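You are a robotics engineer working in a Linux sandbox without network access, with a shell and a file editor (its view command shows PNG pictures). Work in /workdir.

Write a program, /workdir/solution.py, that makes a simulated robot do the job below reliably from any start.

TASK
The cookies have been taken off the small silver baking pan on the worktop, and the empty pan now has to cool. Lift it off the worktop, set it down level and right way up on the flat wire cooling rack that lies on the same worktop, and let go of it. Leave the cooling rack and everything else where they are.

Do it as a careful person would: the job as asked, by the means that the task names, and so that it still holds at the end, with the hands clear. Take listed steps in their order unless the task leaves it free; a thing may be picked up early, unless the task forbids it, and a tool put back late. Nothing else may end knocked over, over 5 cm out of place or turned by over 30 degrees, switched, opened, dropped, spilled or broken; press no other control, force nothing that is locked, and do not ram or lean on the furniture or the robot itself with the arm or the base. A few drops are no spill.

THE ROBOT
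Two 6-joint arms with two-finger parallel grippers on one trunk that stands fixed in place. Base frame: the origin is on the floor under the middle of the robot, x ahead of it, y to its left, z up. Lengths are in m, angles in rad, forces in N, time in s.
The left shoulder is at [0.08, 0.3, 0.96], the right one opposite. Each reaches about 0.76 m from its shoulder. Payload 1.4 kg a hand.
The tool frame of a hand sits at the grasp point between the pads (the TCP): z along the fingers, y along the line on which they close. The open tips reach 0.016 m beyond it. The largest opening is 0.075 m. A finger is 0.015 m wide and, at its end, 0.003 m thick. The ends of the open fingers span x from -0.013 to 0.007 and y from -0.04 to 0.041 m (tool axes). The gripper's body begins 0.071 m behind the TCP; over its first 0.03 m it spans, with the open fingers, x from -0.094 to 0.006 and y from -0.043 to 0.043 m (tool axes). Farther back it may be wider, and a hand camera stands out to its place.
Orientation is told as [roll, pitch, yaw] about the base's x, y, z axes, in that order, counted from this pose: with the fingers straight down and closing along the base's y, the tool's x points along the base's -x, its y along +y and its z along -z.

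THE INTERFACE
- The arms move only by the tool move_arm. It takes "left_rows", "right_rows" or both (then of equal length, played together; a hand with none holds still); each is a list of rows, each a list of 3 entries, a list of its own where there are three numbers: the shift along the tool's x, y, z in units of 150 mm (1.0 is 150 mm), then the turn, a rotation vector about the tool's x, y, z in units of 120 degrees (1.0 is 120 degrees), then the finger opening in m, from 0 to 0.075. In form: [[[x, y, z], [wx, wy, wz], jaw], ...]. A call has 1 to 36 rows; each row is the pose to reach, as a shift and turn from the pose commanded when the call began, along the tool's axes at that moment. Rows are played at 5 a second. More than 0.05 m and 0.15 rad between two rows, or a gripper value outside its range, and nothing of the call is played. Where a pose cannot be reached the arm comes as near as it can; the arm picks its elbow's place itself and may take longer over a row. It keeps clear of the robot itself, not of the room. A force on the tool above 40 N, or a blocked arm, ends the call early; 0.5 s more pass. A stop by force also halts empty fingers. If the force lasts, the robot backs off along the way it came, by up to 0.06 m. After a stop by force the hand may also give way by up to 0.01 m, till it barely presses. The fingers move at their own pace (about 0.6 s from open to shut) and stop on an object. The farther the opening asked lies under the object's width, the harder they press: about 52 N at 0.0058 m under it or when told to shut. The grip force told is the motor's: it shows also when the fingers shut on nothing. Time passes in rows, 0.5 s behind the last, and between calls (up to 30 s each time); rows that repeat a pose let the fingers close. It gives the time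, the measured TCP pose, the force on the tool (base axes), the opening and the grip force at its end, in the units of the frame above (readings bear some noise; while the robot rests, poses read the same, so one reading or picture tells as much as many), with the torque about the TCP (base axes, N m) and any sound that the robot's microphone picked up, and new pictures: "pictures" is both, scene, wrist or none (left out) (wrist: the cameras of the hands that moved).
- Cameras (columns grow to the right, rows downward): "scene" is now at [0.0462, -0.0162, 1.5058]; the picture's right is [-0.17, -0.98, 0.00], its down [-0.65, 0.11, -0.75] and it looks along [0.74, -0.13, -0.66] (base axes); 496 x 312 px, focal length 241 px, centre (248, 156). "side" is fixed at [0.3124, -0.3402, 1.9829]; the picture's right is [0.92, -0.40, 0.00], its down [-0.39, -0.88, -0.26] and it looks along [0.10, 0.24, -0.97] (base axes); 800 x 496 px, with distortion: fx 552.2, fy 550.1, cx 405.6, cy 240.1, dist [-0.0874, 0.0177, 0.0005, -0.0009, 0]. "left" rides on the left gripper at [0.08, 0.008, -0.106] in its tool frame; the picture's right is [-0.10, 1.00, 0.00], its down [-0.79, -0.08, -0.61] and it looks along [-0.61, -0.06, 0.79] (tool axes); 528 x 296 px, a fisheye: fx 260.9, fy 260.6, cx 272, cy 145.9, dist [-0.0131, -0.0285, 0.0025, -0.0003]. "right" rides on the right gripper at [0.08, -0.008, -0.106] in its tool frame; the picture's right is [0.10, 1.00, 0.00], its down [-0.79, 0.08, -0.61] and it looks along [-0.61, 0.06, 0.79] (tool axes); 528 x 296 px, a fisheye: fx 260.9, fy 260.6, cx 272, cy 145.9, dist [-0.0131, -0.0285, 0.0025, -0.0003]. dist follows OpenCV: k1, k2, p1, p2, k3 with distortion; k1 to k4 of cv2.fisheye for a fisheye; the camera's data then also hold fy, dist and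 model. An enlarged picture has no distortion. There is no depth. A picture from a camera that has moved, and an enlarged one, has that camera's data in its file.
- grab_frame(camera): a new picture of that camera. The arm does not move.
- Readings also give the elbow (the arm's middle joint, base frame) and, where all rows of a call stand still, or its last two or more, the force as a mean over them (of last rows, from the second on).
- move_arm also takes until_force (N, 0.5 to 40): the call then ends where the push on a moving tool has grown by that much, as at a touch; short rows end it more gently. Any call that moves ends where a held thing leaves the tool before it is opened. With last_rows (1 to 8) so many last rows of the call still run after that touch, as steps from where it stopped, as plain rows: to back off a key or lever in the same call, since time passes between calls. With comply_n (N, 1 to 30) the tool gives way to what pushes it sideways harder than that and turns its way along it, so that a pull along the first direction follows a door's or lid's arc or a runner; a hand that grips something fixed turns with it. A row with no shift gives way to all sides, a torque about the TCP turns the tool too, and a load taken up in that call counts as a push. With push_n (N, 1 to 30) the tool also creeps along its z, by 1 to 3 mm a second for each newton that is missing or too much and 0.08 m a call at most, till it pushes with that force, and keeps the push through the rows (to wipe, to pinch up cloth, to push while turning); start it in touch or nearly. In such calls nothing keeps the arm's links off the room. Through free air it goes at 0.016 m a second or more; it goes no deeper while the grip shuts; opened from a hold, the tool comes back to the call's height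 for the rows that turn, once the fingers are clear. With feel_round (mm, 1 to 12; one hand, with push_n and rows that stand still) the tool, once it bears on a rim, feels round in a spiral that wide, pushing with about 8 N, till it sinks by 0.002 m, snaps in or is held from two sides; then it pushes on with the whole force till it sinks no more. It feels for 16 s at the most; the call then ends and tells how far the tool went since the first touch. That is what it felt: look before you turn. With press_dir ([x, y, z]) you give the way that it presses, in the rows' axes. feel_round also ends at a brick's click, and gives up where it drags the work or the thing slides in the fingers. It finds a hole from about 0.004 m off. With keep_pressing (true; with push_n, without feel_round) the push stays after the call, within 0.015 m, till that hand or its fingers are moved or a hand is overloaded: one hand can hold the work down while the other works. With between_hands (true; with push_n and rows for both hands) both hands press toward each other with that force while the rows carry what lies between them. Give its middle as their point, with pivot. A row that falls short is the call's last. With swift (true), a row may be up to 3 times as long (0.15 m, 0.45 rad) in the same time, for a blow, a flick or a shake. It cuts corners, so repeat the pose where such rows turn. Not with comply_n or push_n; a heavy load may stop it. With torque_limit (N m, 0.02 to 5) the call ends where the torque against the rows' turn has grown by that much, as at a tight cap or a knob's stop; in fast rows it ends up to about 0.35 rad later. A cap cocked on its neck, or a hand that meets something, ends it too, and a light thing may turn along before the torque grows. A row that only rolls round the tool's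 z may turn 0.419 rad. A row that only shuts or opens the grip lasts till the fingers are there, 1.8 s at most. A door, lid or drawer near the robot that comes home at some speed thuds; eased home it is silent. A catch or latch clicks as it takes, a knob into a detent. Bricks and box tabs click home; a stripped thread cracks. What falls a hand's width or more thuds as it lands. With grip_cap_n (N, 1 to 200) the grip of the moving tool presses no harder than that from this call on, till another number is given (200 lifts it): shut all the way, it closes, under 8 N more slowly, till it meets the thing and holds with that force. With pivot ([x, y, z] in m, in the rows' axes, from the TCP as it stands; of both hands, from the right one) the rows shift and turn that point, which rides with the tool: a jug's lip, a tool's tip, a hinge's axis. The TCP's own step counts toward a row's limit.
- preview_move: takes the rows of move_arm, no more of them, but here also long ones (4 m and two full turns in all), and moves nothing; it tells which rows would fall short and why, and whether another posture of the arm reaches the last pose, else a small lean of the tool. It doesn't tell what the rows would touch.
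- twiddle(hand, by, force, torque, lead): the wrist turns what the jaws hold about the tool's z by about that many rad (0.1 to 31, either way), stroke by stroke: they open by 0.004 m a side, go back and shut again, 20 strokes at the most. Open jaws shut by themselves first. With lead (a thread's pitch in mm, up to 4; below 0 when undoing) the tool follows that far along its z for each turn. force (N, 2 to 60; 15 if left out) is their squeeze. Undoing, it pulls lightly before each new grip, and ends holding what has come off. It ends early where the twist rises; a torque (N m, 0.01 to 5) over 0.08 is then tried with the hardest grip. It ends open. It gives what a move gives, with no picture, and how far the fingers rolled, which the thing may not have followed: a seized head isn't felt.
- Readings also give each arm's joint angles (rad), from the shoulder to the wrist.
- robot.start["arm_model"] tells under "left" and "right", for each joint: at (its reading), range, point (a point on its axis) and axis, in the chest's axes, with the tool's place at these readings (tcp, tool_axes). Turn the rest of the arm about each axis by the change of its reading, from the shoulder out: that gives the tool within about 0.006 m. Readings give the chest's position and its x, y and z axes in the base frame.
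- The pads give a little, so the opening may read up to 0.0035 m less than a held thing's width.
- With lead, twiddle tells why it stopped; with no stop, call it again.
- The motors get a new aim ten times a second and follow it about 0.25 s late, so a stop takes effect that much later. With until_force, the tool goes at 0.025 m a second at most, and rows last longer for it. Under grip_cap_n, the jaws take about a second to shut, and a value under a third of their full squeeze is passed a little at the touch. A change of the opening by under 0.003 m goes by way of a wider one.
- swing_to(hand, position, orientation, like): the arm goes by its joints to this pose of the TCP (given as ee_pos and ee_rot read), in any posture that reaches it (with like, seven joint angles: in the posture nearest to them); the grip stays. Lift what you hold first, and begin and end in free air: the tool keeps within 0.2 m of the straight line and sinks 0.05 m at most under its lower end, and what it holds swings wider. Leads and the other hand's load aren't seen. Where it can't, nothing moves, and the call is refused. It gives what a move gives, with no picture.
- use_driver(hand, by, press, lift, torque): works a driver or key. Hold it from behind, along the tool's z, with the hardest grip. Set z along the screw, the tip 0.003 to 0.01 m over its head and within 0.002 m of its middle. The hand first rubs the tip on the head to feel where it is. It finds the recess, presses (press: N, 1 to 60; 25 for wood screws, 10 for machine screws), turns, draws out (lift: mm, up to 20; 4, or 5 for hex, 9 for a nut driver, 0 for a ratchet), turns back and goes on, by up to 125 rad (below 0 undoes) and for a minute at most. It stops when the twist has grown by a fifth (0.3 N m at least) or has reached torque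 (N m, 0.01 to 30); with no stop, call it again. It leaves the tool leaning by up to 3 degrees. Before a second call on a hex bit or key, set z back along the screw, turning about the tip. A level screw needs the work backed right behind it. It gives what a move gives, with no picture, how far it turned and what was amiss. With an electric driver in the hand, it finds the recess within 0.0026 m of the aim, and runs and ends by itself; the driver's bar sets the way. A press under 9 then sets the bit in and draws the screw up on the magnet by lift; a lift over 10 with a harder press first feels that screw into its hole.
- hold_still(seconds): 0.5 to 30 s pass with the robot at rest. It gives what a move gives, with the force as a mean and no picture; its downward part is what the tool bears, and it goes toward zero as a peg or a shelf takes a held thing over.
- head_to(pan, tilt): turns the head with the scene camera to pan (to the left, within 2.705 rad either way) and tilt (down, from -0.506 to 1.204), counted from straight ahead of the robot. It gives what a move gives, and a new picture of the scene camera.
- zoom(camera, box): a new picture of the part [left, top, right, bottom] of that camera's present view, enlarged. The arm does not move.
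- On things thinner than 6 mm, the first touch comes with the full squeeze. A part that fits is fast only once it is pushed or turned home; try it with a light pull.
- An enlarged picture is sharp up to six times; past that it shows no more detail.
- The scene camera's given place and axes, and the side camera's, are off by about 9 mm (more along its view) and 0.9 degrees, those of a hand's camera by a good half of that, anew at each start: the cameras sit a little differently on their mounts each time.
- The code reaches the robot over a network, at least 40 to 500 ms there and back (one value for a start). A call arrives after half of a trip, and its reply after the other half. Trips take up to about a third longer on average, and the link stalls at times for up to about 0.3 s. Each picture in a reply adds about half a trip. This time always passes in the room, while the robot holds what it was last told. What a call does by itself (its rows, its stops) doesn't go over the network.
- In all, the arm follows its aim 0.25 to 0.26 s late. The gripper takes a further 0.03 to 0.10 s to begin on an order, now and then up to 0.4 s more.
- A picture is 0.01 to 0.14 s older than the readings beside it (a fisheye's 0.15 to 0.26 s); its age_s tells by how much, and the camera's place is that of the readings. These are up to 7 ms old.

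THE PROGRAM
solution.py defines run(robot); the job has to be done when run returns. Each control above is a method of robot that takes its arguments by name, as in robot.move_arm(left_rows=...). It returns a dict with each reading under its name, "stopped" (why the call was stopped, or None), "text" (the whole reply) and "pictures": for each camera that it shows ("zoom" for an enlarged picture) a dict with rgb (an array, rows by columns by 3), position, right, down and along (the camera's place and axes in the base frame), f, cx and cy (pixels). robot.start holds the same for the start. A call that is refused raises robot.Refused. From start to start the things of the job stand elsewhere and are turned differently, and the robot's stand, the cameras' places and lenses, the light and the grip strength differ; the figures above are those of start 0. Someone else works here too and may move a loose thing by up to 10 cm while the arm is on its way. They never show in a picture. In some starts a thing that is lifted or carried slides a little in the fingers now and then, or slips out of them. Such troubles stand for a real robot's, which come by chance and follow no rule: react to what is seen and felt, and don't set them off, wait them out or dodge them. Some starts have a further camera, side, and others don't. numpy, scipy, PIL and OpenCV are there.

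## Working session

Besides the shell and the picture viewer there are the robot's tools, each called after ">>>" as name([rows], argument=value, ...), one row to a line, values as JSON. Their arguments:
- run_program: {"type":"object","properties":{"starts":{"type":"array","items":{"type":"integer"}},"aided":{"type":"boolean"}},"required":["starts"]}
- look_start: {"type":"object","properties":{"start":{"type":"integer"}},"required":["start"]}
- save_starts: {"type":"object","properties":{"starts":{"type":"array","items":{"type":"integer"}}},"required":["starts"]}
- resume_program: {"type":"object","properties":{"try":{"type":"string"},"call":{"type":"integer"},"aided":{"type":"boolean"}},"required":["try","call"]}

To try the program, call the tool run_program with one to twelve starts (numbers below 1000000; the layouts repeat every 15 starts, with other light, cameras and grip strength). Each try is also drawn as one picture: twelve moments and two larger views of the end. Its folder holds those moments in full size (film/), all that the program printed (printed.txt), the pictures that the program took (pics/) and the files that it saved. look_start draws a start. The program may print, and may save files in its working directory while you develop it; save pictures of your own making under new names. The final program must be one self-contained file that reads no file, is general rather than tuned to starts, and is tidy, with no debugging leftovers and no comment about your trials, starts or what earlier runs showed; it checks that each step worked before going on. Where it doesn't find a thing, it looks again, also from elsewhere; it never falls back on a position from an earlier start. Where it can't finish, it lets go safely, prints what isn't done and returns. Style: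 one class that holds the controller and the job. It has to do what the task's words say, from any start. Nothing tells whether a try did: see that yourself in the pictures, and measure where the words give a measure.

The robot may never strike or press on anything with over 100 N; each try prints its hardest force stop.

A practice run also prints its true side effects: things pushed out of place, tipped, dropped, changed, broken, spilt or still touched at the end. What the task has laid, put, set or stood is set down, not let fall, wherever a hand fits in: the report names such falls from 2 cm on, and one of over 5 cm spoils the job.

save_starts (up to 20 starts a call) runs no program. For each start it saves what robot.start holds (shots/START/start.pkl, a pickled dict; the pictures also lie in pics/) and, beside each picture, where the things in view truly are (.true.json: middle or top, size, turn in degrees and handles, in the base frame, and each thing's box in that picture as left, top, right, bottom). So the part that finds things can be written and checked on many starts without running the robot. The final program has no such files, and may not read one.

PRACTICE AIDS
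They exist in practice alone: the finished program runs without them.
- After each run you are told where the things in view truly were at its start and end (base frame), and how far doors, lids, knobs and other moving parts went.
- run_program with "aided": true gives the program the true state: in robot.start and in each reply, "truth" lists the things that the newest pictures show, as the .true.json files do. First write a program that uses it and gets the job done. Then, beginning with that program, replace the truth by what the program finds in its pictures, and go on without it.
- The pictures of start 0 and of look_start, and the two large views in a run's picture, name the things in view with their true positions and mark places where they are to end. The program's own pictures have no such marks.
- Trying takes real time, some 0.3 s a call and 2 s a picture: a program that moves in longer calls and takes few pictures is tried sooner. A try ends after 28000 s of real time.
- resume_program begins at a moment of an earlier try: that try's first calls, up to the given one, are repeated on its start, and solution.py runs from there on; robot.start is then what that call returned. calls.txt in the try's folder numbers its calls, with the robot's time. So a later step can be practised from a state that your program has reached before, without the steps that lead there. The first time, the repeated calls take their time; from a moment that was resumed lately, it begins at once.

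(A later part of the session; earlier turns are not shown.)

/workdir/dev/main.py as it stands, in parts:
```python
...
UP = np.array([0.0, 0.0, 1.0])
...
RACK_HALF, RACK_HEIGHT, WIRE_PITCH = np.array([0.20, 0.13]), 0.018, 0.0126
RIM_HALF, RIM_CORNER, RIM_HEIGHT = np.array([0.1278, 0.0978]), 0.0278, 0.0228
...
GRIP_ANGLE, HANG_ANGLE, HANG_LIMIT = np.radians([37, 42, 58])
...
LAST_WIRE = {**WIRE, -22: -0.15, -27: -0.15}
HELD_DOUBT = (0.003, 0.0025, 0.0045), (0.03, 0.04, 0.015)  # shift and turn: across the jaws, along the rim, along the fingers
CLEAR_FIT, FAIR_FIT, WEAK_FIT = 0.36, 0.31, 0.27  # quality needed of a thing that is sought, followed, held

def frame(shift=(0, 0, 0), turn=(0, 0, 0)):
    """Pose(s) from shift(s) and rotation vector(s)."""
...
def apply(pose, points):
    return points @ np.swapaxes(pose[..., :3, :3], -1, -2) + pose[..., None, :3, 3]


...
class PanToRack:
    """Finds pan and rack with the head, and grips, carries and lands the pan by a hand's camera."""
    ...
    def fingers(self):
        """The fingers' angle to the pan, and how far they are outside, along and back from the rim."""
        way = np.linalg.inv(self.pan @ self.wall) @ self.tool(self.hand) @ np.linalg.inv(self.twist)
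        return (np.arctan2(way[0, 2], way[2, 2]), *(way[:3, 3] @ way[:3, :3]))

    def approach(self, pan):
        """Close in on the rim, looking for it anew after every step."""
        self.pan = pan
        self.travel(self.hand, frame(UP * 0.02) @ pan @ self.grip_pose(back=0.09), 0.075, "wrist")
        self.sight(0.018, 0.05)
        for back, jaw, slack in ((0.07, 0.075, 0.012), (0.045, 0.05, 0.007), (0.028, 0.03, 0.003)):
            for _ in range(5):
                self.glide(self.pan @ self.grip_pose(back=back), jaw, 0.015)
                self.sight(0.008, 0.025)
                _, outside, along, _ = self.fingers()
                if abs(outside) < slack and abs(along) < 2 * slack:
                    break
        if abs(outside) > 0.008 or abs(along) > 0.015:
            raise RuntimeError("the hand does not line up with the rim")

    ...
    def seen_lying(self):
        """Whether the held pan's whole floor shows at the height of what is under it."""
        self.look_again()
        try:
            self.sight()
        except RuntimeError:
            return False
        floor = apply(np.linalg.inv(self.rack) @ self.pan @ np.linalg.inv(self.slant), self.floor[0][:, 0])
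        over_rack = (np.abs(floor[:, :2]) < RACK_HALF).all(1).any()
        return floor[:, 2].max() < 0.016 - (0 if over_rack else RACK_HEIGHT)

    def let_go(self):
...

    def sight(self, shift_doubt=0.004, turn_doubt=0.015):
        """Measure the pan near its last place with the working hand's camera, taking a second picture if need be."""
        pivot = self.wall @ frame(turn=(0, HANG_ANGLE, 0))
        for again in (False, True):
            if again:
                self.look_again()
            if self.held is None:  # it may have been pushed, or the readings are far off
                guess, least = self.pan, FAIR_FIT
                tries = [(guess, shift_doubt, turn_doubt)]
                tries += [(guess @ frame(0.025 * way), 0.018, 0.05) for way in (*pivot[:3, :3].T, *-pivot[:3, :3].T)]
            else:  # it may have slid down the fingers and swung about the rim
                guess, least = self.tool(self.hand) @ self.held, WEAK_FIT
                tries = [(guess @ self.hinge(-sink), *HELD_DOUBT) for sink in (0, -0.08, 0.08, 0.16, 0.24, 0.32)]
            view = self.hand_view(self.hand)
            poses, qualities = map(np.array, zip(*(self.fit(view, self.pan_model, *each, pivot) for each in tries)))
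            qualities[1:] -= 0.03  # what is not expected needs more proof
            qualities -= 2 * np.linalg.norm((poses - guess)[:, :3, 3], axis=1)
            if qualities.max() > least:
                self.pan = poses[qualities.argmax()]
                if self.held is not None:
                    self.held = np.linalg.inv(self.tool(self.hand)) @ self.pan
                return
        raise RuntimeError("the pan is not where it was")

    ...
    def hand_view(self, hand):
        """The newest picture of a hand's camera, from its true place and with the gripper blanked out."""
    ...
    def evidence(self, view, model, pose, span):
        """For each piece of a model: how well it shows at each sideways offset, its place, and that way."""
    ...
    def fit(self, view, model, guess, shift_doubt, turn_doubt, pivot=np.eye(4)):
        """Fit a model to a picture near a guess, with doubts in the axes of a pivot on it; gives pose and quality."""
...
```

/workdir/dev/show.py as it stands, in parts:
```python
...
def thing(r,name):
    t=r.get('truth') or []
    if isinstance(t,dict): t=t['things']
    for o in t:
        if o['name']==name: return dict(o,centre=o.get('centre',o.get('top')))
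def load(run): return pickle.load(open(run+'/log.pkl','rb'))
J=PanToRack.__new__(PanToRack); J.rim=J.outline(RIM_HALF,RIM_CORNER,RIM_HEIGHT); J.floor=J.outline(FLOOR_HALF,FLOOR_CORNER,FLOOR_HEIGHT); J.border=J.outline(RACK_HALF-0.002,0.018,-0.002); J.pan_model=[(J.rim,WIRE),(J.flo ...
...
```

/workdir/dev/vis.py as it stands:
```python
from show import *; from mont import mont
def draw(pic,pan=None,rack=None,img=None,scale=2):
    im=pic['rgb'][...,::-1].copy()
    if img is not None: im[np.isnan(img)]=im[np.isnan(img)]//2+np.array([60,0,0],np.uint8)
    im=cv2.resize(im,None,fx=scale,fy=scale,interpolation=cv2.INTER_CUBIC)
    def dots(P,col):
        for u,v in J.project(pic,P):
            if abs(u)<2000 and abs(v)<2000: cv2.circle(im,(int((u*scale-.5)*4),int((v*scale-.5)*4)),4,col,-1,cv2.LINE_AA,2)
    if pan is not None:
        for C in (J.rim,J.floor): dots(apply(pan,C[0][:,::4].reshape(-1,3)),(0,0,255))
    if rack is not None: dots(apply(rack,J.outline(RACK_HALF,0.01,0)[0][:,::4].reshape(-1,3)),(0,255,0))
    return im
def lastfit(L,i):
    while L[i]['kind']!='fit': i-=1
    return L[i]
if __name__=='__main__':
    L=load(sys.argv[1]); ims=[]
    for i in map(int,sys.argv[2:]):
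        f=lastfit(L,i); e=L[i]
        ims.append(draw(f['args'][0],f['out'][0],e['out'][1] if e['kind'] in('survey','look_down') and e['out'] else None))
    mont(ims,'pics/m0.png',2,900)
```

```bash
cd /workdir; cat dev/look.py; python - <<'E'
import sys; sys.path.insert(0,'dev')
from show import *
L=load('runs/016_start17')
last=None
for i,e in enumerate(L[:300]):
    if e['kind']=='call':
        t=thing(e['r'],'small baking pan')
        if t: print(i,e['name'],e['stack'][1:3],np.array(t['centre'])*1e3,t['yaw'])
E
python dev/look.py runs/016_start17 181 197 450 466
```

```text
from vis import *
L=load(sys.argv[1]); ims=[]
for i in map(int,sys.argv[2:]):
    e=L[i]; f=lastfit(L,i); ims.append(draw(f['args'][0],e['pan']))
mont(ims,'pics/m0.png',2,800)
1 move_arm ['run', 'park'] [ 655. -119.  922.] -166.0
2 move_arm ['run', 'park'] [ 655. -119.  922.] -166.0
3 head_to ['run', 'survey'] [ 655. -119.  922.] -166.0
4 zoom ['run', 'survey'] [ 655. -119.  922.] -166.0
5 zoom ['run', 'survey'] [ 655. -119.  922.] -166.0
6 zoom ['run', 'survey'] [ 655. -119.  922.] -166.0
10 zoom ['run', 'survey'] [ 655. -119.  922.] -166.0
16 zoom ['run', 'survey'] [ 655. -119.  922.] -166.0
22 move_arm ['run', 'transfer'] [ 655. -119.  922.] -166.0
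38 move_arm ['run', 'transfer'] [ 602. -168.  922.] -165.0
54 move_arm ['run', 'transfer'] [ 602. -168.  922.] -165.0
70 move_arm ['run', 'transfer'] [ 602. -168.  922.] -165.0
86 move_arm ['run', 'transfer'] [ 602. -168.  922.] -165.0
102 move_arm ['run', 'transfer'] [ 602. -168.  922.] -165.0
118 move_arm ['run', 'transfer'] [ 602. -168.  922.] -165.0
134 move_arm ['run', 'transfer'] [ 602. -168.  922.] -165.0
150 move_arm ['run', 'transfer'] [ 602. -168.  922.] -165.0
166 move_arm ['run', 'transfer'] [ 602. -168.  922.] -165.0
182 move_arm ['run', 'transfer'] [ 602. -168.  922.] -165.0
198 move_arm ['run', 'transfer'] [ 602. -168.  922.] -165.0
215 move_arm ['run', 'transfer'] [ 597. -171.  924.] -166.0
230 move_arm ['run', 'let_go'] [ 597. -171.  924.] -166.0
231 move_arm ['run', 'let_go'] [ 596. -171.  924.] -166.0
232 move_arm ['run', 'let_go'] [ 597. -171.  922.] -166.0
233 move_arm ['run', 'let_go'] [ 599. -171.  922.] -166.0
234 move_arm ['run', 'let_go'] [ 601. -170.  922.] -166.0
235 hold_still ['run', 'let_go'] [ 601. -170.  922.] -166.0
236 grab_frame ['run', 'let_go'] [ 601. -170.  922.] -166.0
251 move_arm ['run', 'let_go'] [ 601. -170.  922.] -166.0
252 move_arm ['run', 'let_go'] [ 601. -170.  922.] -166.0
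253 move_arm ['run', 'let_go'] [ 601. -170.  922.] -166.0
254 move_arm ['run', 'let_go'] [ 601. -170.  922.] -166.0
255 move_arm ['run', 'park'] [ 601. -170.  922.] -166.0
256 head_to ['run', 'survey'] [ 601. -170.  922.] -166.0
257 zoom ['run', 'survey'] [ 601. -170.  922.] -166.0
258 zoom ['run', 'survey'] [ 601. -170.  922.] -166.0
259 zoom ['run', 'survey'] [ 601. -170.  922.] -166.0
263 zoom ['run', 'survey'] [ 601. -170.  922.] -166.0
269 zoom ['run', 'survey'] [ 601. -170.  922.] -166.0
275 move_arm ['run', 'transfer'] [ 601. -170.  922.] -166.0
291 move_arm ['run', 'transfer'] [ 601. -170.  922.] -166.0
```

View /workdir/pics/m0.png

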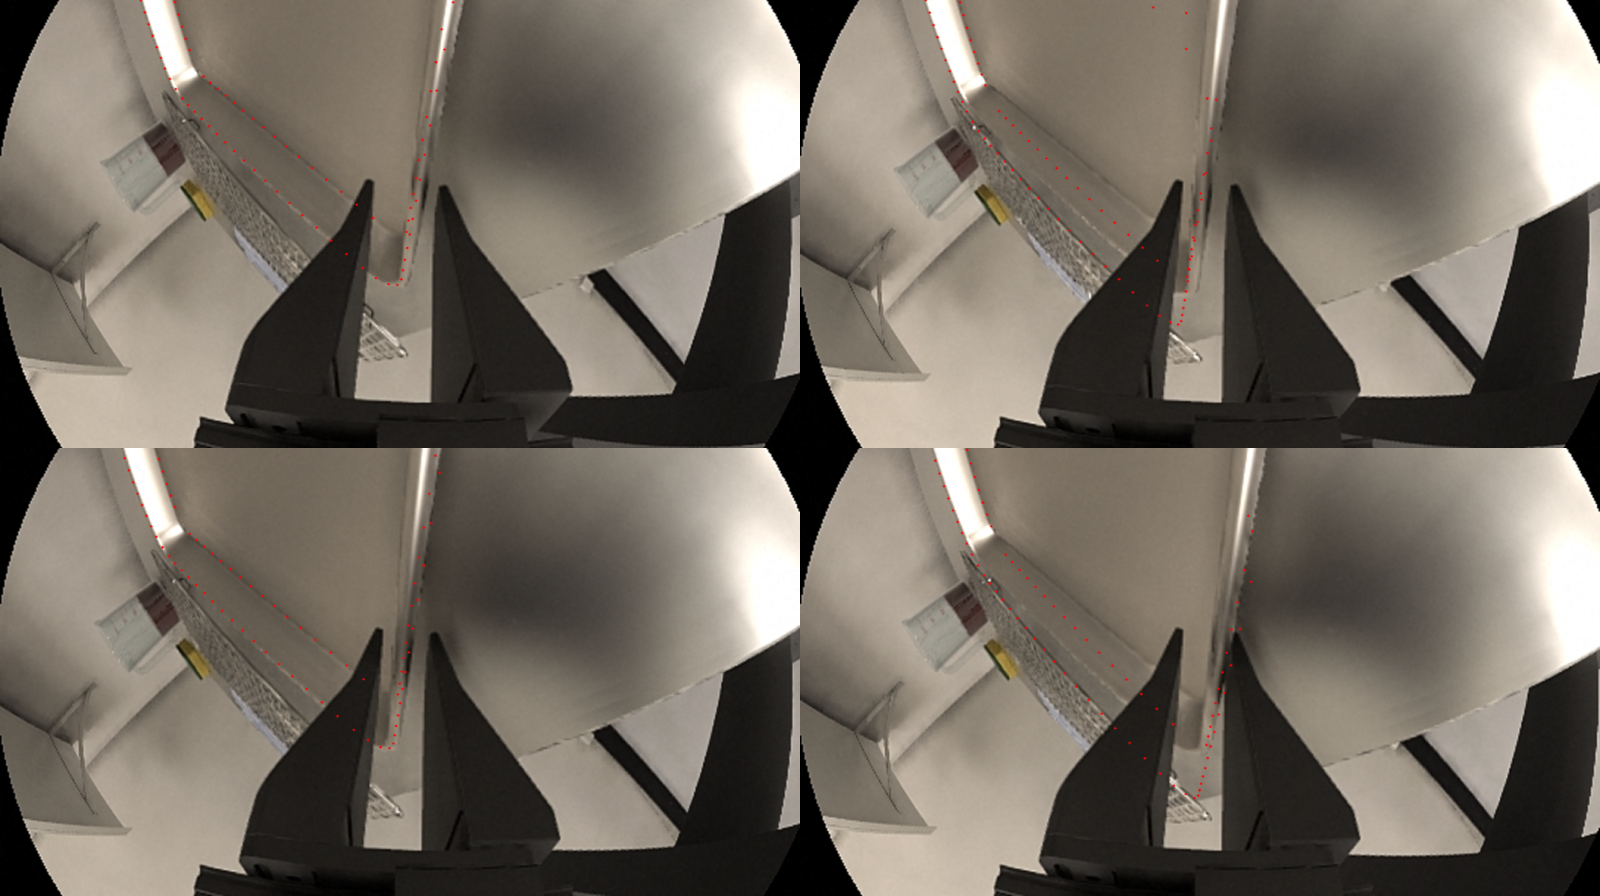

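```bash
cd /workdir
cat > dev/ds3.py <<'E'
# all approach / pinch looks: guess, reference
from show import *; import glob
out=[]
for run in sorted(glob.glob('runs/01[1-9]_*')):
    L=load(run); last=None; prev=None
    for i,e in enumerate(L):
        if e['kind']=='call' and e['name'] in('move_arm','grab_frame'): last=e
        if e['kind']=='survey': prev=None; bad=False
        if e['kind']=='sight' and e['held'] is None:
            r=last['r']; h=e['hand']; t=thing(r,'small baking pan')
            if h not in r['pictures']: continue
            now={k:v for k,v in r.items() if k!='truth'}; now['pictures']={h:r['pictures'][h]}
            if prev is not None and t is not None and prev[1] is not None:
                moved=np.linalg.norm(np.array(t['centre'])-prev[1]['centre'])
                stage='pinch' if 'pinch' in last['stack'] else 'approach'
                jump=np.linalg.norm((e['pan']-prev[0])[:3,3])
                if stage=='pinch' and jump>.015: print('false',run,i); 
                if stage=='pinch' and jump>.015 or bad:
                    bad=True; out.append(dict(run=run,i=i,now=now,hand=h,wall=e['wall'],guess=prev[0],pan=prev[0],mount=L[0]['mount'],stage=stage,moved=moved)); continue
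                out.append(dict(run=run,i=i,now=now,hand=h,wall=e['wall'],guess=prev[0],pan=e['pan'],mount=L[0]['mount'],stage=stage,moved=moved))
                if moved>.01: print('moved',run,i,stage,round(moved*1e3),round(jump*1e3))
            prev=(e['pan'],t)
pickle.dump(out,open('dev/rest.pkl','wb')); print(len(out))
E
python dev/ds3.py; nproc
cat > dev/t9.py <<'E'
from show import *; from multiprocessing import Pool
cv2.setNumThreads(1)
D=pickle.load(open('dev/rest.pkl','rb'))
def one(d):
    J.now=d['now']; J.hand=d['hand']; J.wall=d['wall']; J.mount=d['mount']; view=J.hand_view(J.hand); pivot=J.wall@frame(turn=(0,HANG_ANGLE,0))
    g=d['guess']; doubt=(.004,.015) if d['stage']=='pinch' else (.008,.025)
    tries=[(g,*doubt)]+[(g@frame(.025*w),.018,.05) for w in (*pivot[:3,:3].T,*-pivot[:3,:3].T)]
    o=[]
    for t in tries:
        P,q=J.fit(view,J.pan_model,*t,pivot); s=J.evidence(view,J.pan_model,P,0)[0][:,0]; n=len(J.rim[2])
        o.append((np.linalg.norm((P-d['pan'])[:3,3]),np.linalg.norm((P-g)[:3,3]),q,np.nan_to_num(s[n:]-.1).sum(),np.nan_to_num(s[:n]-.1).sum(),np.nanmean(s[n:]) if np.isfinite(s[n:]).any() else .2))
    return o
with Pool() as p: R=p.map(one,D)
pickle.dump([({k:d[k] for k in('run','i','stage','moved')},np.array(r)) for d,r in zip(D,R)],open('dev/rest_fits.pkl','wb'))
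E
time OMP_NUM_THREADS=1 OPENBLAS_NUM_THREADS=1 python dev/t9.py
```

```text
moved runs/012_start7 36 approach 79 0
moved runs/013_start6 140 approach 31 33
moved runs/014_start20 33 approach 59 50
moved runs/015_start19 33 approach 53 21
moved runs/016_start17 53 approach 72 51
false runs/016_start17 197
false runs/016_start17 213
false runs/016_start17 466
false runs/016_start17 482
490
2
real	1m56.274s
user	3m44.256s
sys	0m0.540s
```

```bash
cd /workdir; cat > dev/t10.py <<'E'
import pickle,numpy as np
np.set_printoptions(precision=2,suppress=True,linewidth=200)
R=pickle.load(open('dev/rest_fits.pkl','rb'))
for stage in('approach','pinch'):
    S=[(d,r) for d,r in R if d['stage']==stage and d['moved']<.01]
    print(stage,len(S),'narrow q pct',np.percentile([r[0,2] for d,r in S],[0,1,5,50]),'narrow err',np.percentile([r[0,0]*1e3 for d,r in S],[50,90,99,100]))
    for w in(0,.3,.6,1):
        M=[]
        for d,r in S:
            s=r[:,2]+w*r[:,5]-2*r[:,1]; s[1:]-=.03; wrong=r[:,0]>.012
            if wrong.any() and (~wrong).any(): M.append(s[~wrong].max()-s[wrong].max())
        print('  w',w,np.sort(M)[:10])
for d,r in R:
    if d['moved']>.01: print(d); print(r*[1e3,1e3,1,1,1,1])
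E
python dev/t10.py
```

```text
approach 176 narrow q pct [0.38 0.39 0.43 0.55] narrow err [1.09 2.42 4.77 4.92]
  w 0 [-0.02 -0.01  0.03  0.03  0.03  0.04  0.04  0.04  0.04  0.05]
  w 0.3 [0.01 0.02 0.03 0.03 0.03 0.04 0.04 0.04 0.04 0.04]
  w 0.6 [0.02 0.03 0.03 0.03 0.04 0.04 0.04 0.04 0.04 0.04]
  w 1 [-0.    0.02  0.02  0.02  0.03  0.03  0.03  0.03  0.03  0.04]
pinch 309 narrow q pct [0.35 0.37 0.39 0.52] narrow err [ 0.97  1.95  3.73 10.37]
  w 0 [-0.08 -0.07 -0.05 -0.04 -0.04 -0.02 -0.02 -0.02 -0.01  0.01]
  w 0.3 [-0.05 -0.03 -0.02 -0.02 -0.02 -0.01  0.01  0.01  0.01  0.01]
  w 0.6 [-0.02 -0.02 -0.    0.    0.    0.    0.01  0.01  0.02  0.02]
  w 1 [-0.03 -0.01  0.    0.    0.01  0.01  0.02  0.02  0.02  0.02]
{'run': 'runs/012_start7', 'i': 36, 'stage': 'approach', 'moved': np.float64(0.07854934754662192)}
[[22.61 22.61  0.28  0.84  3.86  0.19]
 [28.79 28.79  0.32  0.53  3.98  0.16]
 [40.69 40.69  0.18  1.86  3.01  0.33]
 [31.07 31.07  0.35  0.65  5.03  0.18]
 [31.56 31.56  0.37  0.62  4.82  0.18]
 [40.91 40.91  0.36  0.64  4.98  0.16]
 [36.43 36.43  0.34  0.74  4.84  0.17]]
{'run': 'runs/013_start6', 'i': 140, 'stage': 'approach', 'moved': np.float64(0.030870698080866284)}
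[[31.37 17.51  0.31  2.42  6.44  0.32]
 [ 2.1  33.17  0.65  1.91  9.88  0.26]
 [37.02 26.14  0.31  2.4   6.97  0.32]
 [31.01 13.94  0.31  2.42  5.82  0.32]
 [ 0.44 33.58  0.65  2.02  9.95  0.27]
 [ 6.72 33.73  0.67  1.8  10.17  0.25]
 [10.67 36.31  0.65  1.93 10.46  0.26]]
{'run': 'runs/014_start20', 'i': 33, 'stage': 'approach', 'moved': np.float64(0.05869412236331675)}
[[44.24 10.74  0.15  1.78  0.86  0.3 ]
 [ 0.9  50.55  0.51  0.82  6.58  0.22]
 [ 8.26 57.65  0.49  1.17  5.91  0.27]
 [33.91 36.75  0.22  1.67  2.5   0.29]
 [36.74 23.02  0.2   1.65  2.26  0.28]
 [98.44 62.    0.35  0.02  5.04  0.1 ]
 [ 4.1  48.94  0.48  0.84  6.03  0.22]]
{'run': 'runs/015_start19', 'i': 33, 'stage': 'approach', 'moved': np.float64(0.05261178575186364)}
[[ 1.45 20.32  0.58  1.34  8.1   0.27]
 [ 3.02 19.76  0.58  1.37  8.09  0.27]
 [ 7.86 25.84  0.57  1.27  8.05  0.26]
 [ 1.49 21.28  0.57  1.34  8.07  0.27]
 [ 1.69 20.68  0.57  1.36  7.99  0.27]
 [45.12 25.47  0.38  1.22  5.68  0.22]
 [ 2.48 20.5   0.57  1.35  8.04  0.27]]
{'run': 'runs/016_start17', 'i': 53, 'stage': 'approach', 'moved': np.float64(0.0721803297304744)}
[[53.66  8.8   0.16  1.3   1.03  0.26]
 [ 1.57 50.56  0.47  1.09  5.84  0.21]
 [38.31 19.46  0.19  0.68  2.84  0.18]
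 [25.45 51.42  0.25  1.74  2.69  0.27]
 [67.98 25.19  0.22  0.29  2.62  0.14]
 [53.19 10.39  0.15  1.46  0.97  0.28]
 [48.52 17.67  0.2   0.77  2.84  0.2 ]]
```

```bash
cd /workdir; python dev/show.py runs/016_start18 lift carry bear let_go | cut -c1-200 | tail -48; python dev/show.py runs/016_start18 pinch | grep -E "gap [67]"
```

```text
723 let_go [524.9 199.5 956.7] F [-3.8, 0.1, -2.4] gap 0.007
724 let_go [525.5 199.6 955.4] F [-5.5, -0.2, -1.8] gap 0.007
739 let_go   a 40 out  1.9 al  0.3 bk-10.8 q 0.47 0.47 0.32 n14 nose -1.9 roll -0.1 low  31 gap 7.0 gf 58 Fz -3 | err [-2. -2. 11.] yaw  0 tilt 2 foot  17
741 let_go [526.2 197.7 957.4] F [-4.8, -0.7, -1.4] gap 0.0179
742 let_go [521.  202.2 966.3] F [2.7, 0.5, -1.5] gap 0.0199
743 let_go [507.  221.  991.5] F [3.0, 0.7, -1.5] gap 0.03
744 let_go [ 486.9  244.7 1024.9] F [1.3, -0.8, -1.0] gap 0.0501
762 survey pan [582.4 126.4 918.6] 43 tilt 0.2 q 0.54 0.41 0.30 36 rack [576.7 136.8] q 0.54 0.46 -0 cpu 2.8 scans [ 8.  39.  42.8  0.6  9.4  8.9]
   room -28
764 grip left [-127.8    0. ] lean 23 cpu 1.2
1035 lift     a 38 out -0.5 al  1.5 bk -7.2 q 0.42 0.27 0.29 n15 nose  0.0 roll -1.0 low  23 gap 7.3 gf 58 Fz -3 | err [-2. -9.  6.] yaw  1 tilt 1 foot  18
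1050 lift     a 41 out  0.0 al  1.1 bk -8.2 q 0.44 0.30 0.29 n14 nose -2.8 roll -0.6 low  24 gap 7.3 gf 59 Fz -4 | err [ -3. -11.   7.] yaw  1 tilt 3 foot  17
1064 lift     a 41 out -0.5 al  2.0 bk -6.9 q 0.38 0.19 0.29 n14 nose -1.0 roll  0.2 low  32 gap 7.3 gf 59 Fz -4 | err [ -3. -11.   6.] yaw  1 tilt 1 foot  24
1078 lift     a 41 out  0.3 al  1.9 bk -6.4 q 0.37 0.21 0.28 n14 nose  1.1 roll  0.5 low  40 gap 7.3 gf 59 Fz -3 | err [ -2. -10.   6.] yaw  1 tilt 1 foot  35
1083 moved_rack [0.6 0.6] [-1. -3.] 0 
1097 carry    a 41 out -0.0 al  1.5 bk -5.1 q 0.36 0.20 0.29 n15 nose  2.0 roll -1.6 low  35 gap 7.6 gf 59 Fz -1 | err [-1. -6.  7.] yaw  2 tilt 2 foot  28
1112 carry    a 41 out -0.3 al  1.1 bk -4.3 q 0.43 0.29 0.27 n15 nose  0.3 roll -0.4 low  43 gap 7.6 gf 59 Fz -2 | err [-0. -7. 11.] yaw  1 tilt 2 foot  27
1127 carry    a 41 out  0.4 al  1.0 bk -4.8 q 0.47 0.39 0.22 n15 nose -0.8 roll  0.2 low  40 gap 7.6 gf 59 Fz -1 | err [ 0. -5. 15.] yaw  2 tilt 3 foot  19
1141 carry    a 42 out  0.9 al  1.7 bk -6.2 q 0.43 0.35 0.17 n15 nose -0.1 roll  0.5 low  46 gap 7.6 gf 59 Fz -2 | err [-1. -7. 15.] yaw  2 tilt 2 foot  26
1156 carry    a 41 out  0.9 al  2.2 bk -5.2 q 0.59 0.54 0.17 n15 nose  1.5 roll  1.6 low  48 gap 7.6 gf 59 Fz -2 | err [ 0. -5. 19.] yaw  1 tilt 3 foot  26
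1158 carried to [0. 0.] 0
1162 moved_rack [4.3 4.3] [-5. -3.] 0 
1176 bear     a 42 out  0.6 al  1.6 bk -5.0 q 0.55 0.52 0.18 n15 nose  0.2 roll  0.9 low  41 gap 7.6 gf 59 Fz -1 | err [-1. -6. 16.] yaw  2 tilt 3 foot  17
1178 let_go [460.8 141.8 970.5] F [-3.0, 0.5, -2.3] gap 0.0076
1179 let_go [462.1 142.4 968.7] F [-3.2, -0.4, -1.4] gap 0.0073
1180 let_go [464.8 140.8 966.4] F [-2.8, -0.4, -0.8] gap 0.0073
1181 let_go [465.9 140.  963.3] F [-3.4, 0.2, -2.2] gap 0.0073
1182 let_go [467.3 139.5 961.7] F [0.1, -0.1, -0.3] gap 0.0073
1183 let_go [468.1 139.3 959.3] F [0.0, -0.6, 1.4] gap 0.0073
1184 let_go [469.1 138.7 956.3] F [-0.6, -0.9, 1.7] gap 0.0073
1185 let_go [471.  138.  956.2] F [-1.1, -0.4, 3.7] gap 0.0073
1186 let_go [473.5 136.9 955.9] F [-2.2, 0.3, 3.8] gap 0.0073
1201 let_go   a 39 out -2.3 al  2.7 bk -4.4 q 0.53 0.43 0.19 n15 nose  3.7 roll -0.1 low  24 gap 7.3 gf 59 Fz  4 | err [-2. -6. 14.] yaw  1 tilt 0 foot  18
1203 let_go [474.4 136.9 955.5] F [-2.8, -0.2, 5.7] gap 0.0073
1218 let_go   a 40 out -2.3 al  3.1 bk -4.3 q 0.55 0.41 0.19 n15 nose  4.0 roll -0.4 low  23 gap 7.3 gf 59 Fz  6 | err [-3. -5. 13.] yaw  1 tilt 0 foot  18
1220 let_go [477.6 135.6 955.1] F [-1.8, 0.0, 6.3] gap 0.0073
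1235 let_go   a 40 out -0.1 al  4.1 bk -3.9 q 0.53 0.49 0.21 n15 nose  4.2 roll -0.0 low  25 gap 7.3 gf 59 Fz  5 | err [-1. -4. 12.] yaw  1 tilt 1 foot  18
1237 let_go [479.6 134.6 954.8] F [-2.0, -0.4, 5.5] gap 0.0073
1252 let_go   a 40 out -0.5 al  4.7 bk -2.4 q 0.52 0.51 0.19 n14 nose  5.4 roll  0.5 low  23 gap 7.3 gf 59 Fz  7 | err [-0. -5. 11.] yaw  1 tilt 2 foot  17
1254 let_go [482.6 133.5 954.5] F [-1.9, -0.4, 7.6] gap 0.0073
1269 let_go   a 40 out -0.5 al  5.9 bk -2.3 q 0.49 0.45 0.21 n15 nose  6.5 roll  1.0 low  22 gap 7.3 gf 59 Fz  7 | err [-0. -5. 11.] yaw -0 tilt 3 foot  17
1271 let_go [484.8 132.5 954. ] F [-2.8, 0.8, 8.1] gap 0.0073
1272 let_go [488.6 132.3 957.1] F [-2.1, 0.0, 5.7] gap 0.0182
1273 let_go [475.  134.1 958.6] F [3.5, -1.5, 2.6] gap 0.0196
1274 let_go [443.7 139.4 965.9] F [4.2, -1.9, 0.6] gap 0.0297
1275 let_go [ 416.7  137.5 1009.3] F [0.3, -0.1, -3.4] gap 0.0496
1293 survey pan [595.7 139.7 917.7] 0 tilt 0.7 q 0.53 0.48 0.28 36 rack [578.5 137.5] q 0.51 0.45 -0 cpu 2.4 scans [ 8.5 47.3 47.2  1.   6.8  6.9]
   room 30
197 pinch    a 38 out -0.4 al -6.8 bk-11.0 q 0.57 0.51 0.34 n14 nose  1.3 roll -1.7 low   5 gap 7.3 gf 59 Fz  4 | err [-9. -5. 10.] yaw -0 tilt 0 foot   0
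517 pinch    a 38 out  1.3 al -0.0 bk -9.5 q 0.55 0.54 0.30 n14 nose  0.1 roll -2.3 low  24 gap 7.0 gf 59 Fz  0 | err [-2. -6. 17.] yaw  1 tilt 5 foot  -2
1020 pinch    a 37 out -0.2 al  1.2 bk -6.2 q 0.41 0.25 0.28 n15 nose -0.7 roll  3.1 low  16 gap 7.6 gf 59 Fz  2 | err [-2. -8.  5.] yaw  1 tilt 0 foot  18
```

```bash
cd /workdir; cp dev/main.py dev/main_v016.py; python - <<'E'
s=open('dev/main.py').read()
def rep(a,b):
    global s
    assert s.count(a)==1,a
    s=s.replace(a,b)
rep('''        self.sight(0.018, 0.05)
''','''        self.sight(0.018, 0.05, search=True)
''')
rep('''    def sight(self, shift_doubt=0.004, turn_doubt=0.015):
        """Measure the pan near its last place with the working hand's camera, taking a second picture if need be."""
''','''    def sight(self, shift_doubt=0.004, turn_doubt=0.015, search=False):
        """Measure the pan near its last place with the hand's camera, in a second picture if need be."""
''')
rep('''            if self.held is None:  # it may have been pushed, or the readings are far off
                guess, least = self.pan, FAIR_FIT
                tries = [(guess, shift_doubt, turn_doubt)]
                tries += [(guess @ frame(0.025 * way), 0.018, 0.05) for way in (*pivot[:3, :3].T, *-pivot[:3, :3].T)]
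''','''            if self.held is None:
                guess, least = self.pan, FAIR_FIT
                tries = [(guess, shift_doubt, turn_doubt)]
                if search or again:  # it may have been pushed, or the readings are far off
                    ways = np.vstack([pivot[:3, :3].T, -pivot[:3, :3].T])
                    tries += [(guess @ frame(0.025 * way), 0.018, 0.05) for way in ways]
''')
rep('''        """Whether the held pan's whole floor shows at the height of what is under it."""''','''        """Whether the held pan shows, at its middle and at the grip, at the height of what is under it."""''')
rep('''        floor = apply(np.linalg.inv(self.rack) @ self.pan @ np.linalg.inv(self.slant), self.floor[0][:, 0])
        over_rack = (np.abs(floor[:, :2]) < RACK_HALF).all(1).any()
        return floor[:, 2].max() < 0.016 - (0 if over_rack else RACK_HEIGHT)
''','''        pan = np.linalg.inv(self.rack) @ self.pan @ np.linalg.inv(self.slant)
        over_rack = (np.abs(apply(pan, self.floor[0][:, 0])[:, :2]) < RACK_HALF).all(1).any()
        height = max(pan[2, 3], (pan @ self.wall)[2, 3] - RIM_HEIGHT)
        return height < 0.014 - (0 if over_rack else RACK_HEIGHT)
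''')
rep('''HELD_DOUBT = (0.003, 0.0025, 0.0045), (0.03, 0.04, 0.015)  # shift and turn: across the jaws, along the rim, along the fingers
''','''# Likely shift and turn of a held pan: across the jaws, along the rim, along the fingers.
HELD_DOUBT = (0.003, 0.0025, 0.0045), (0.03, 0.04, 0.015)
''')
open('dev/main.py','w').write(s)
E
cat > dev/fakemove.py <<'E'

# practice: the program is told a rack place 5..10 cm off at its first transfer, to exercise moved_rack
_tr = PanToRack.transfer
def _transfer(self, pan, rack):
    if not getattr(self, '_done', False):
        self._done = True
        g = np.random.default_rng(int(abs(self.robot.start['right_ee_pos'][1]) * 1e5)); a = g.uniform(0, 6.28)
        off = g.uniform(0.04, 0.1) * np.array([np.cos(a), np.sin(a), 0]); print('fake offset', off)
        rack = frame(off) @ rack @ frame(turn=UP * g.uniform(-0.2, 0.2))
    return _tr(self, pan, rack)
_transfer.__name__ = 'transfer'
PanToRack.transfer = _transfer
E
cat dev/main.py dev/wrap.py dev/fakemove.py > solution.py
```

```text
(no output)
```

>>> run_program(starts=[17,18,25,26,27,31], aided=true)

```text
start 17: the program ran to its end; ended at 110 s after 61 calls; force stops 0; side effects: none; picture: runs/017_start17/film.png
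truly, at the start (base frame, m): small baking pan middle [0.655, -0.119, 0.922], turned -166.0 degrees; cooling rack top [0.599, 0.165, 0.928], turned 1.0 degrees; cooling rack middle [0.599, 0.165, 0.919], turned 1.0 degrees; dish cloth middle [0.602, 0.508, 0.911], its own corners [[0.433, 0.667, 0.911], [0.444, 0.362, 0.912], [0.752, 0.361, 0.911], [0.741, 0.665, 0.911]], 100% lying open; top supply cupboard drawer middle [0.663, 0.378, 0.787], slid to 0.0 (shut 0.0, open 0.475); mini oven door middle [0.667, -0.451, 1.053], turned to -0.0 degrees (shut 0.0, open 88.0); second supply cupboard drawer middle [0.663, 0.378, 0.641], slid to 0.0 (shut 0.0, open 0.475); left supply cupboard cupboard door middle [0.465, -0.118, 0.515], turned to 0.0 degrees (shut 0.0, open 94.0)
truly, at the end (base frame, m): small baking pan middle [0.612, 0.167, 0.94], turned 178.0 degrees; cooling rack top [0.599, 0.165, 0.928], turned 2.0 degrees; dish cloth middle [0.602, 0.508, 0.911], its own corners [[0.433, 0.667, 0.911], [0.444, 0.362, 0.912], [0.752, 0.361, 0.911], [0.741, 0.665, 0.911]], 100% lying open; mini oven door middle [0.667, -0.451, 1.053], turned to -0.0 degrees (shut 0.0, open 88.0)
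truly, parts that move: top supply cupboard drawer slides from 0 (shut) to 475 (open) mm: 0 at the start, 0 to 0 on the way, 0 at the end; mini oven door turns from 0 (shut) to 88 (open) degrees: -0 at the start, -0 to -0 on the way, -0 at the end; second supply cupboard drawer slides from 0 (shut) to 475 (open) mm: 0 at the start, 0 to 0 on the way, 0 at the end; left supply cupboard cupboard door turns from 0 (shut) to 94 (open) degrees: 0 at the start, 0 to 0 on the way, 0 at the end
fake offset [-0.01966876  0.03516874  0.        ]
Done: the pan lies level on the cooling rack and the hands are clear.

start 18: the program ran to its end; ended at 148 s after 103 calls; force stops 0; side effects: none; picture: runs/017_start18/film.png
truly, at the start (base frame, m): small baking pan middle [0.543, -0.168, 0.922], turned 64.0 degrees; cooling rack top [0.59, 0.143, 0.928], turned 0.0 degrees; cooling rack middle [0.59, 0.143, 0.919], turned 0.0 degrees; mini oven door middle [0.667, -0.351, 1.053], turned to -0.0 degrees (shut 0.0, open 88.0); top supply cupboard drawer middle [0.663, 0.478, 0.787], slid to 0.0 (shut 0.0, open 0.475); right supply cupboard cupboard door middle [0.465, -0.425, 0.515], turned to 0.0 degrees (shut 0.0, open 94.0); dish cloth middle [0.602, 0.608, 0.911], its own corners [[0.433, 0.767, 0.911], [0.444, 0.462, 0.912], [0.752, 0.461, 0.911], [0.741, 0.765, 0.911]], 100% lying open
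truly, at the end (base frame, m): small baking pan middle [0.606, 0.132, 0.94], turned 172.0 degrees; cooling rack top [0.594, 0.139, 0.928], turned 0.0 degrees; dish cloth middle [0.602, 0.608, 0.911], its own corners [[0.433, 0.767, 0.911], [0.444, 0.462, 0.912], [0.752, 0.461, 0.911], [0.741, 0.765, 0.911]], 100% lying open; mini oven timer dial middle [0.653, -0.572, 1.004], turned to -0.0 degrees (shut 0.0, open 270.0); mini oven temperature dial middle [0.653, -0.572, 1.102], turned to -0.0 degrees (shut 0.0, open 270.0); mini oven door middle [0.667, -0.351, 1.053], turned to -0.0 degrees (shut 0.0, open 88.0)
truly, parts that move: mini oven door turns from 0 (shut) to 88 (open) degrees: -0 at the start, -0 to -0 on the way, -0 at the end; top supply cupboard drawer slides from 0 (shut) to 475 (open) mm: 0 at the start, 0 to 0 on the way, 0 at the end; right supply cupboard cupboard door turns from 0 (shut) to 94 (open) degrees: 0 at the start, 0 to 0 on the way, 0 at the end; mini oven timer dial turns from 0 (shut) to 270 (open) degrees: -0 at the start, -0 to -0 on the way, -0 at the end; mini oven temperature dial turns from 0 (shut) to 270 (open) degrees: -0 at the start, -0 to -0 on the way, -0 at the end; left supply cupboard cupboard door turns from 0 (shut) to 94 (open) degrees: 0 at the start, 0 to 0 on the way, 0 at the end; second supply cupboard drawer slides from 0 (shut) to 475 (open) mm: 0 at the start, 0 to 0 on the way, 0 at the end
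fake offset [0.05010355 0.03166751 0.        ]
Done: the pan lies level on the cooling rack and the hands are clear.

start 25: the program ran to its end; ended at 157 s after 113 calls; force stops 0; side effects: none; picture: runs/017_start25/film.png
truly, at the start (base frame, m): small baking pan middle [0.532, -0.213, 0.922], turned -93.0 degrees; cooling rack top [0.59, 0.102, 0.928], turned 0.0 degrees; cooling rack middle [0.59, 0.102, 0.919], turned 0.0 degrees; dish cloth middle [0.602, 0.508, 0.911], its own corners [[0.433, 0.667, 0.911], [0.444, 0.362, 0.912], [0.752, 0.361, 0.911], [0.741, 0.665, 0.911]], 100% lying open; top supply cupboard drawer middle [0.663, 0.378, 0.787], slid to 0.0 (shut 0.0, open 0.475); mini oven door middle [0.667, -0.451, 1.053], turned to -0.0 degrees (shut 0.0, open 88.0); left supply cupboard cupboard door middle [0.465, -0.118, 0.515], turned to 0.0 degrees (shut 0.0, open 94.0); second supply cupboard drawer middle [0.663, 0.378, 0.641], slid to 0.0 (shut 0.0, open 0.475)
truly, at the end (base frame, m): small baking pan middle [0.589, 0.098, 0.94], turned -6.0 degrees; cooling rack top [0.59, 0.101, 0.928], turned 0.0 degrees; dish cloth middle [0.602, 0.508, 0.911], its own corners [[0.433, 0.667, 0.911], [0.444, 0.362, 0.912], [0.752, 0.361, 0.911], [0.741, 0.665, 0.911]], 100% lying open; mini oven door middle [0.667, -0.451, 1.053], turned to -0.0 degrees (shut 0.0, open 88.0)
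truly, parts that move: top supply cupboard drawer slides from 0 (shut) to 475 (open) mm: 0 at the start, 0 to 0 on the way, 0 at the end; mini oven door turns from 0 (shut) to 88 (open) degrees: -0 at the start, -0 to -0 on the way, -0 at the end; left supply cupboard cupboard door turns from 0 (shut) to 94 (open) degrees: 0 at the start, 0 to 0 on the way, 0 at the end; second supply cupboard drawer slides from 0 (shut) to 475 (open) mm: 0 at the start, 0 to 0 on the way, 0 at the end
fake offset [-0.02399532  0.07309744  0.        ]
Done: the pan lies level on the cooling rack and the hands are clear.

start 26: the program ran to its end; ended at 88 s after 54 calls; force stops 0; side effects: none; picture: runs/017_start26/film.png
truly, at the start (base frame, m): small baking pan middle [0.504, -0.248, 0.922], turned -90.0 degrees; cooling rack top [0.552, 0.147, 0.928], turned 71.0 degrees; cooling rack middle [0.552, 0.147, 0.919], turned 71.0 degrees; mini oven door middle [0.667, -0.351, 1.053], turned to -0.0 degrees (shut 0.0, open 88.0); top supply cupboard drawer middle [0.663, 0.478, 0.787], slid to 0.0 (shut 0.0, open 0.475); right supply cupboard cupboard door middle [0.465, -0.425, 0.515], turned to 0.0 degrees (shut 0.0, open 94.0); dish cloth middle [0.602, 0.608, 0.911], its own corners [[0.433, 0.767, 0.911], [0.444, 0.462, 0.912], [0.752, 0.461, 0.911], [0.741, 0.765, 0.911]], 100% lying open
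truly, at the end (base frame, m): small baking pan middle [0.545, 0.114, 0.94], turned -102.0 degrees; cooling rack top [0.552, 0.147, 0.928], turned 71.0 degrees; dish cloth middle [0.602, 0.608, 0.911], its own corners [[0.433, 0.767, 0.911], [0.444, 0.462, 0.912], [0.752, 0.461, 0.911], [0.741, 0.765, 0.911]], 100% lying open; mini oven timer dial middle [0.653, -0.572, 1.004], turned to -0.0 degrees (shut 0.0, open 270.0); mini oven door middle [0.667, -0.351, 1.053], turned to -0.0 degrees (shut 0.0, open 88.0); mini oven temperature dial middle [0.653, -0.572, 1.102], turned to -0.0 degrees (shut 0.0, open 270.0); cooling rack middle [0.552, 0.147, 0.919], turned 71.0 degrees
truly, parts that move: mini oven door turns from 0 (shut) to 88 (open) degrees: -0 at the start, -0 to -0 on the way, -0 at the end; top supply cupboard drawer slides from 0 (shut) to 475 (open) mm: 0 at the start, 0 to 0 on the way, 0 at the end; right supply cupboard cupboard door turns from 0 (shut) to 94 (open) degrees: 0 at the start, 0 to 0 on the way, 0 at the end; mini oven timer dial turns from 0 (shut) to 270 (open) degrees: -0 at the start, -0 to -0 on the way, -0 at the end; mini oven temperature dial turns from 0 (shut) to 270 (open) degrees: -0 at the start, -0 to -0 on the way, -0 at the end
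fake offset [0.092959   0.01946128 0.        ]
Done: the pan lies level on the cooling rack and the hands are clear.

start 27: the program ran to its end; ended at 93 s after 58 calls; force stops 0; side effects: none; picture: runs/017_start27/film.png
truly, at the start (base frame, m): small baking pan middle [0.654, -0.121, 0.922], turned 18.0 degrees; cooling rack top [0.59, 0.196, 0.928], turned 0.0 degrees; cooling rack middle [0.59, 0.196, 0.919], turned 0.0 degrees; top supply cupboard drawer middle [0.663, 0.428, 0.787], slid to 0.0 (shut 0.0, open 0.475); dish cloth middle [0.602, 0.558, 0.911], its own corners [[0.433, 0.717, 0.911], [0.444, 0.412, 0.912], [0.752, 0.411, 0.911], [0.741, 0.715, 0.911]], 100% lying open; mini oven door middle [0.667, -0.401, 1.053], turned to -0.0 degrees (shut 0.0, open 88.0); right supply cupboard cupboard door middle [0.465, -0.475, 0.515], turned to 0.0 degrees (shut 0.0, open 94.0); second supply cupboard drawer middle [0.663, 0.428, 0.641], slid to 0.0 (shut 0.0, open 0.475)
truly, at the end (base frame, m): small baking pan middle [0.582, 0.201, 0.94], turned 2.0 degrees; cooling rack top [0.59, 0.196, 0.928], turned 0.0 degrees; dish cloth middle [0.602, 0.558, 0.911], its own corners [[0.433, 0.717, 0.911], [0.444, 0.412, 0.912], [0.752, 0.411, 0.911], [0.741, 0.715, 0.911]], 100% lying open; mini oven door middle [0.667, -0.401, 1.053], turned to -0.0 degrees (shut 0.0, open 88.0); cooling rack middle [0.59, 0.196, 0.919], turned 0.0 degrees; mini oven timer dial middle [0.653, -0.622, 1.004], turned to -0.0 degrees (shut 0.0, open 270.0); mini oven temperature dial middle [0.653, -0.622, 1.102], turned to -0.0 degrees (shut 0.0, open 270.0)
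truly, parts that move: top supply cupboard drawer slides from 0 (shut) to 475 (open) mm: 0 at the start, 0 to 0 on the way, 0 at the end; mini oven door turns from 0 (shut) to 88 (open) degrees: -0 at the start, -0 to -0 on the way, -0 at the end; right supply cupboard cupboard door turns from 0 (shut) to 94 (open) degrees: 0 at the start, 0 to 0 on the way, 0 at the end; second supply cupboard drawer slides from 0 (shut) to 475 (open) mm: 0 at the start, 0 to 0 on the way, 0 at the end; mini oven timer dial turns from 0 (shut) to 270 (open) degrees: -0 at the start, -0 to -0 on the way, -0 at the end; mini oven temperature dial turns from 0 (shut) to 270 (open) degrees: -0 at the start, -0 to -0 on the way, -0 at the end; left supply cupboard cupboard door turns from 0 (shut) to 94 (open) degrees: 0 at the start, 0 to 0 on the way, 0 at the end
fake offset [-0.06122961  0.01200626  0.        ]
Done: the pan lies level on the cooling rack and the hands are clear.

start 31: the program ran to its end; ended at 91 s after 64 calls; force stops 0; side effects: none; picture: runs/017_start31/film.png
truly, at the start (base frame, m): small baking pan middle [0.528, -0.103, 0.922], turned -85.0 degrees; cooling rack top [0.619, 0.18, 0.928], turned 0.0 degrees; cooling rack middle [0.619, 0.18, 0.919], turned 0.0 degrees; dish cloth middle [0.602, 0.508, 0.911], its own corners [[0.433, 0.667, 0.911], [0.444, 0.362, 0.912], [0.752, 0.361, 0.911], [0.741, 0.665, 0.911]], 100% lying open; top supply cupboard drawer middle [0.663, 0.378, 0.787], slid to 0.0 (shut 0.0, open 0.475); mini oven door middle [0.667, -0.451, 1.053], turned to -0.0 degrees (shut 0.0, open 88.0); second supply cupboard drawer middle [0.663, 0.378, 0.641], slid to 0.0 (shut 0.0, open 0.475); left supply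 cupboard cupboard door middle [0.465, -0.118, 0.515], turned to 0.0 degrees (shut 0.0, open 94.0)
truly, at the end (base frame, m): small baking pan middle [0.616, 0.162, 0.94], turned -6.0 degrees; cooling rack top [0.619, 0.18, 0.928], turned 0.0 degrees; dish cloth middle [0.602, 0.508, 0.911], its own corners [[0.433, 0.667, 0.911], [0.444, 0.362, 0.912], [0.752, 0.361, 0.911], [0.741, 0.665, 0.911]], 100% lying open; mini oven door middle [0.667, -0.451, 1.053], turned to -0.0 degrees (shut 0.0, open 88.0)
truly, parts that move: top supply cupboard drawer slides from 0 (shut) to 475 (open) mm: 0 at the start, 0 to 0 on the way, 0 at the end; mini oven door turns from 0 (shut) to 88 (open) degrees: -0 at the start, -0 to -0 on the way, -0 at the end; second supply cupboard drawer slides from 0 (shut) to 475 (open) mm: 0 at the start, 0 to 0 on the way, 0 at the end; left supply cupboard cupboard door turns from 0 (shut) to 94 (open) degrees: 0 at the start, 0 to 0 on the way, 0 at the end
fake offset [-0.05091328  0.00248007  0.        ]
Done: the pan lies level on the cooling rack and the hands are clear.
```

```bash
cd /workdir; python dev/brief.py 017; python dev/down.py 017
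```

```text
runs/017_start17
   19 survey pan [ 654. -101.  918.] rel [  48. -286.] 13 tilt 0.4 q 0.58 0.47 | 0.51 0.47 room -274
   grip right short lean 23
   170 moved_rack [22.  18.9] [ 15. -35.] MOVED
   wrist q min 0.35 0.21 0.08 | held a 37..41 bk -15..-8 al 8 gf 52 looks 16 | carry foot 31..37 tilt<=3; last foot 18
   371 survey pan [609. 186. 937.] rel [14.  3.] -4 tilt 1.5 q 0.54 0.50 | 0.52 0.50 room 24
runs/017_start18
   19 survey pan [ 528. -173.  901.] rel [ -47. -310.] 64 tilt 0.8 q 0.62 0.44 | 0.55 0.49 room -329
   grip right long lean 7
   122 moved_rack [18.6 13.6] [-53. -29.] MOVED
   wrist q min 0.45 0.30 0.25 | held a 37..42 bk -9..-5 al 3 gf 59 looks 19 | carry foot 22..44 tilt<=2; last foot 17
   393 survey pan [584. 146. 919.] rel [ 7. 10.] 136 tilt 0.3 q 0.59 0.46 | 0.54 0.47 room -27
   grip left short lean 0
   wrist q min 0.42 0.32 0.23 | held a 37..41 bk -10..-6 al 4 gf 59 looks 12 | carry foot 23..36 tilt<=3; last foot 18
   686 survey pan [596. 127. 917.] rel [14. -6.] 172 tilt 0.4 q 0.57 0.51 | 0.55 0.47 room 13
runs/017_start25
   19 survey pan [ 539. -195.  903.] rel [ -58. -315.] 87 tilt 1.1 q 0.62 0.55 | 0.59 0.53 room -317
   grip right long lean 0
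   144 moved_rack [24.1 10.5] [ 23. -71.] MOVED
   wrist q min 0.48 0.27 0.28 | held a 37..40 bk -9..4 al 3 gf 57 looks 21 | carry foot 30..44 tilt<=2; last foot 18
   437 survey pan [616. 133. 920.] rel [24. 13.] 137 tilt 0.5 q 0.60 0.47 | 0.60 0.52 room -30
   grip left short lean 7
   wrist q min 0.41 0.22 0.28 | held a 37..40 bk -9..-5 al 3 gf 57 looks 12 | carry foot 39..48 tilt<=5; last foot 17
   724 survey pan [593. 117. 921.] rel [ 1. -3.] 174 tilt 0.9 q 0.57 0.48 | 0.58 0.51 room 20
runs/017_start26
   19 survey pan [ 502. -253.  909.] rel [-389.  -83.] 18 tilt 0.4 q 0.62 0.54 | 0.56 0.55 room -334
   grip right long lean 23
   140 moved_rack [18.9  3.7] [-95.4 -19.5] MOVED
   wrist q min 0.47 0.37 0.27 | held a 36..40 bk -12..-9 al 4 gf 56 looks 17 | carry foot 33..38 tilt<=2; last foot 18
   367 survey pan [549. 111. 925.] rel [-31.  -6.] 6 tilt 0.5 q 0.60 0.55 | 0.57 0.56 room 16
runs/017_start27
   19 survey pan [ 660. -111.  910.] rel [  72. -317.] 18 tilt 1.3 q 0.59 0.50 | 0.53 0.42 room -311
   grip right short lean 23
   152 moved_rack [22.4 15.7] [ 57. -13.] MOVED
   wrist q min 0.38 0.22 0.13 | held a 38..43 bk -8..-2 al 5 gf 54 looks 16 | carry foot 35..43 tilt<=2; last foot 18
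   366 survey pan [580. 212. 923.] rel [-6.  6.] 2 tilt 0.6 q 0.56 0.50 | 0.50 0.40 room 22
runs/017_start31
   19 survey pan [525. -99. 914.] rel [ -77. -283.] 95 tilt 0.3 q 0.63 0.56 | 0.50 0.45 room -286
   grip left short lean 15
   156 moved_rack [3.3 2.7] [45. -7.] 
   356 moved_rack [4.5 2.7] [57. -5.] MOVED
   wrist q min 0.45 0.31 0.26 | held a 37..41 bk -4..2 al 4 gf 59 looks 22 | carry foot 32..40 tilt<=2; last foot 17
   463 survey pan [612. 169. 929.] rel [  9. -16.] 174 tilt 0.6 q 0.53 0.48 | 0.49 0.37 room 7
017_start17 foot 18 top 32 lag  17 | -2/14 -2/11 -2/7 -3/5 0/-0 -3/-2 -1/-6 -0/-11 [Y 5..22 true 0..2] | open 3
017_start18 foot 24 top 32 lag  23 | -5/23 -0/18 0/13 -1/8 [Y 10..14 true -1..7] | open 2
017_start18 foot 22 top 32 lag  23 | -4/21 -1/18 0/13 -2/9 -1/5 -1/1 [Y 10..13 true 0..4] | open 4
017_start25 foot 19 top 24 lag  23 | -2/20 -0/15 -0/10 -1/7 [n 12..19 true 0..1] -0/2 [n 12..20 true 0..1] -1/-1 [n 13..18 true 0..0] 0/-6 [Y 14..17 true 0..2] | open 4
017_start25 foot 39 top 62 lag  22 | -5/22 -8/25 -4/25 -2/22 -1/18 -2/14 0/9 -0/5 [Y -5..-3 true -1..15] | open 2
017_start26 foot 18 top 24 lag  21 | -1/17 -0/12 1/5 -0/1 [Y 5..13 true 0..3] | open 2
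017_start27 foot 18 top 19 lag  27 | 1/21 0/15 -2/12 -2/9 -0/5 0/-1 [Y 4..7 true 0..0] | open 2
017_start31 foot 28 top 36 lag  21 | -7/23 -1/19 -1/15 -1/11 [Y 6..10 true -1..9] | open 2
```

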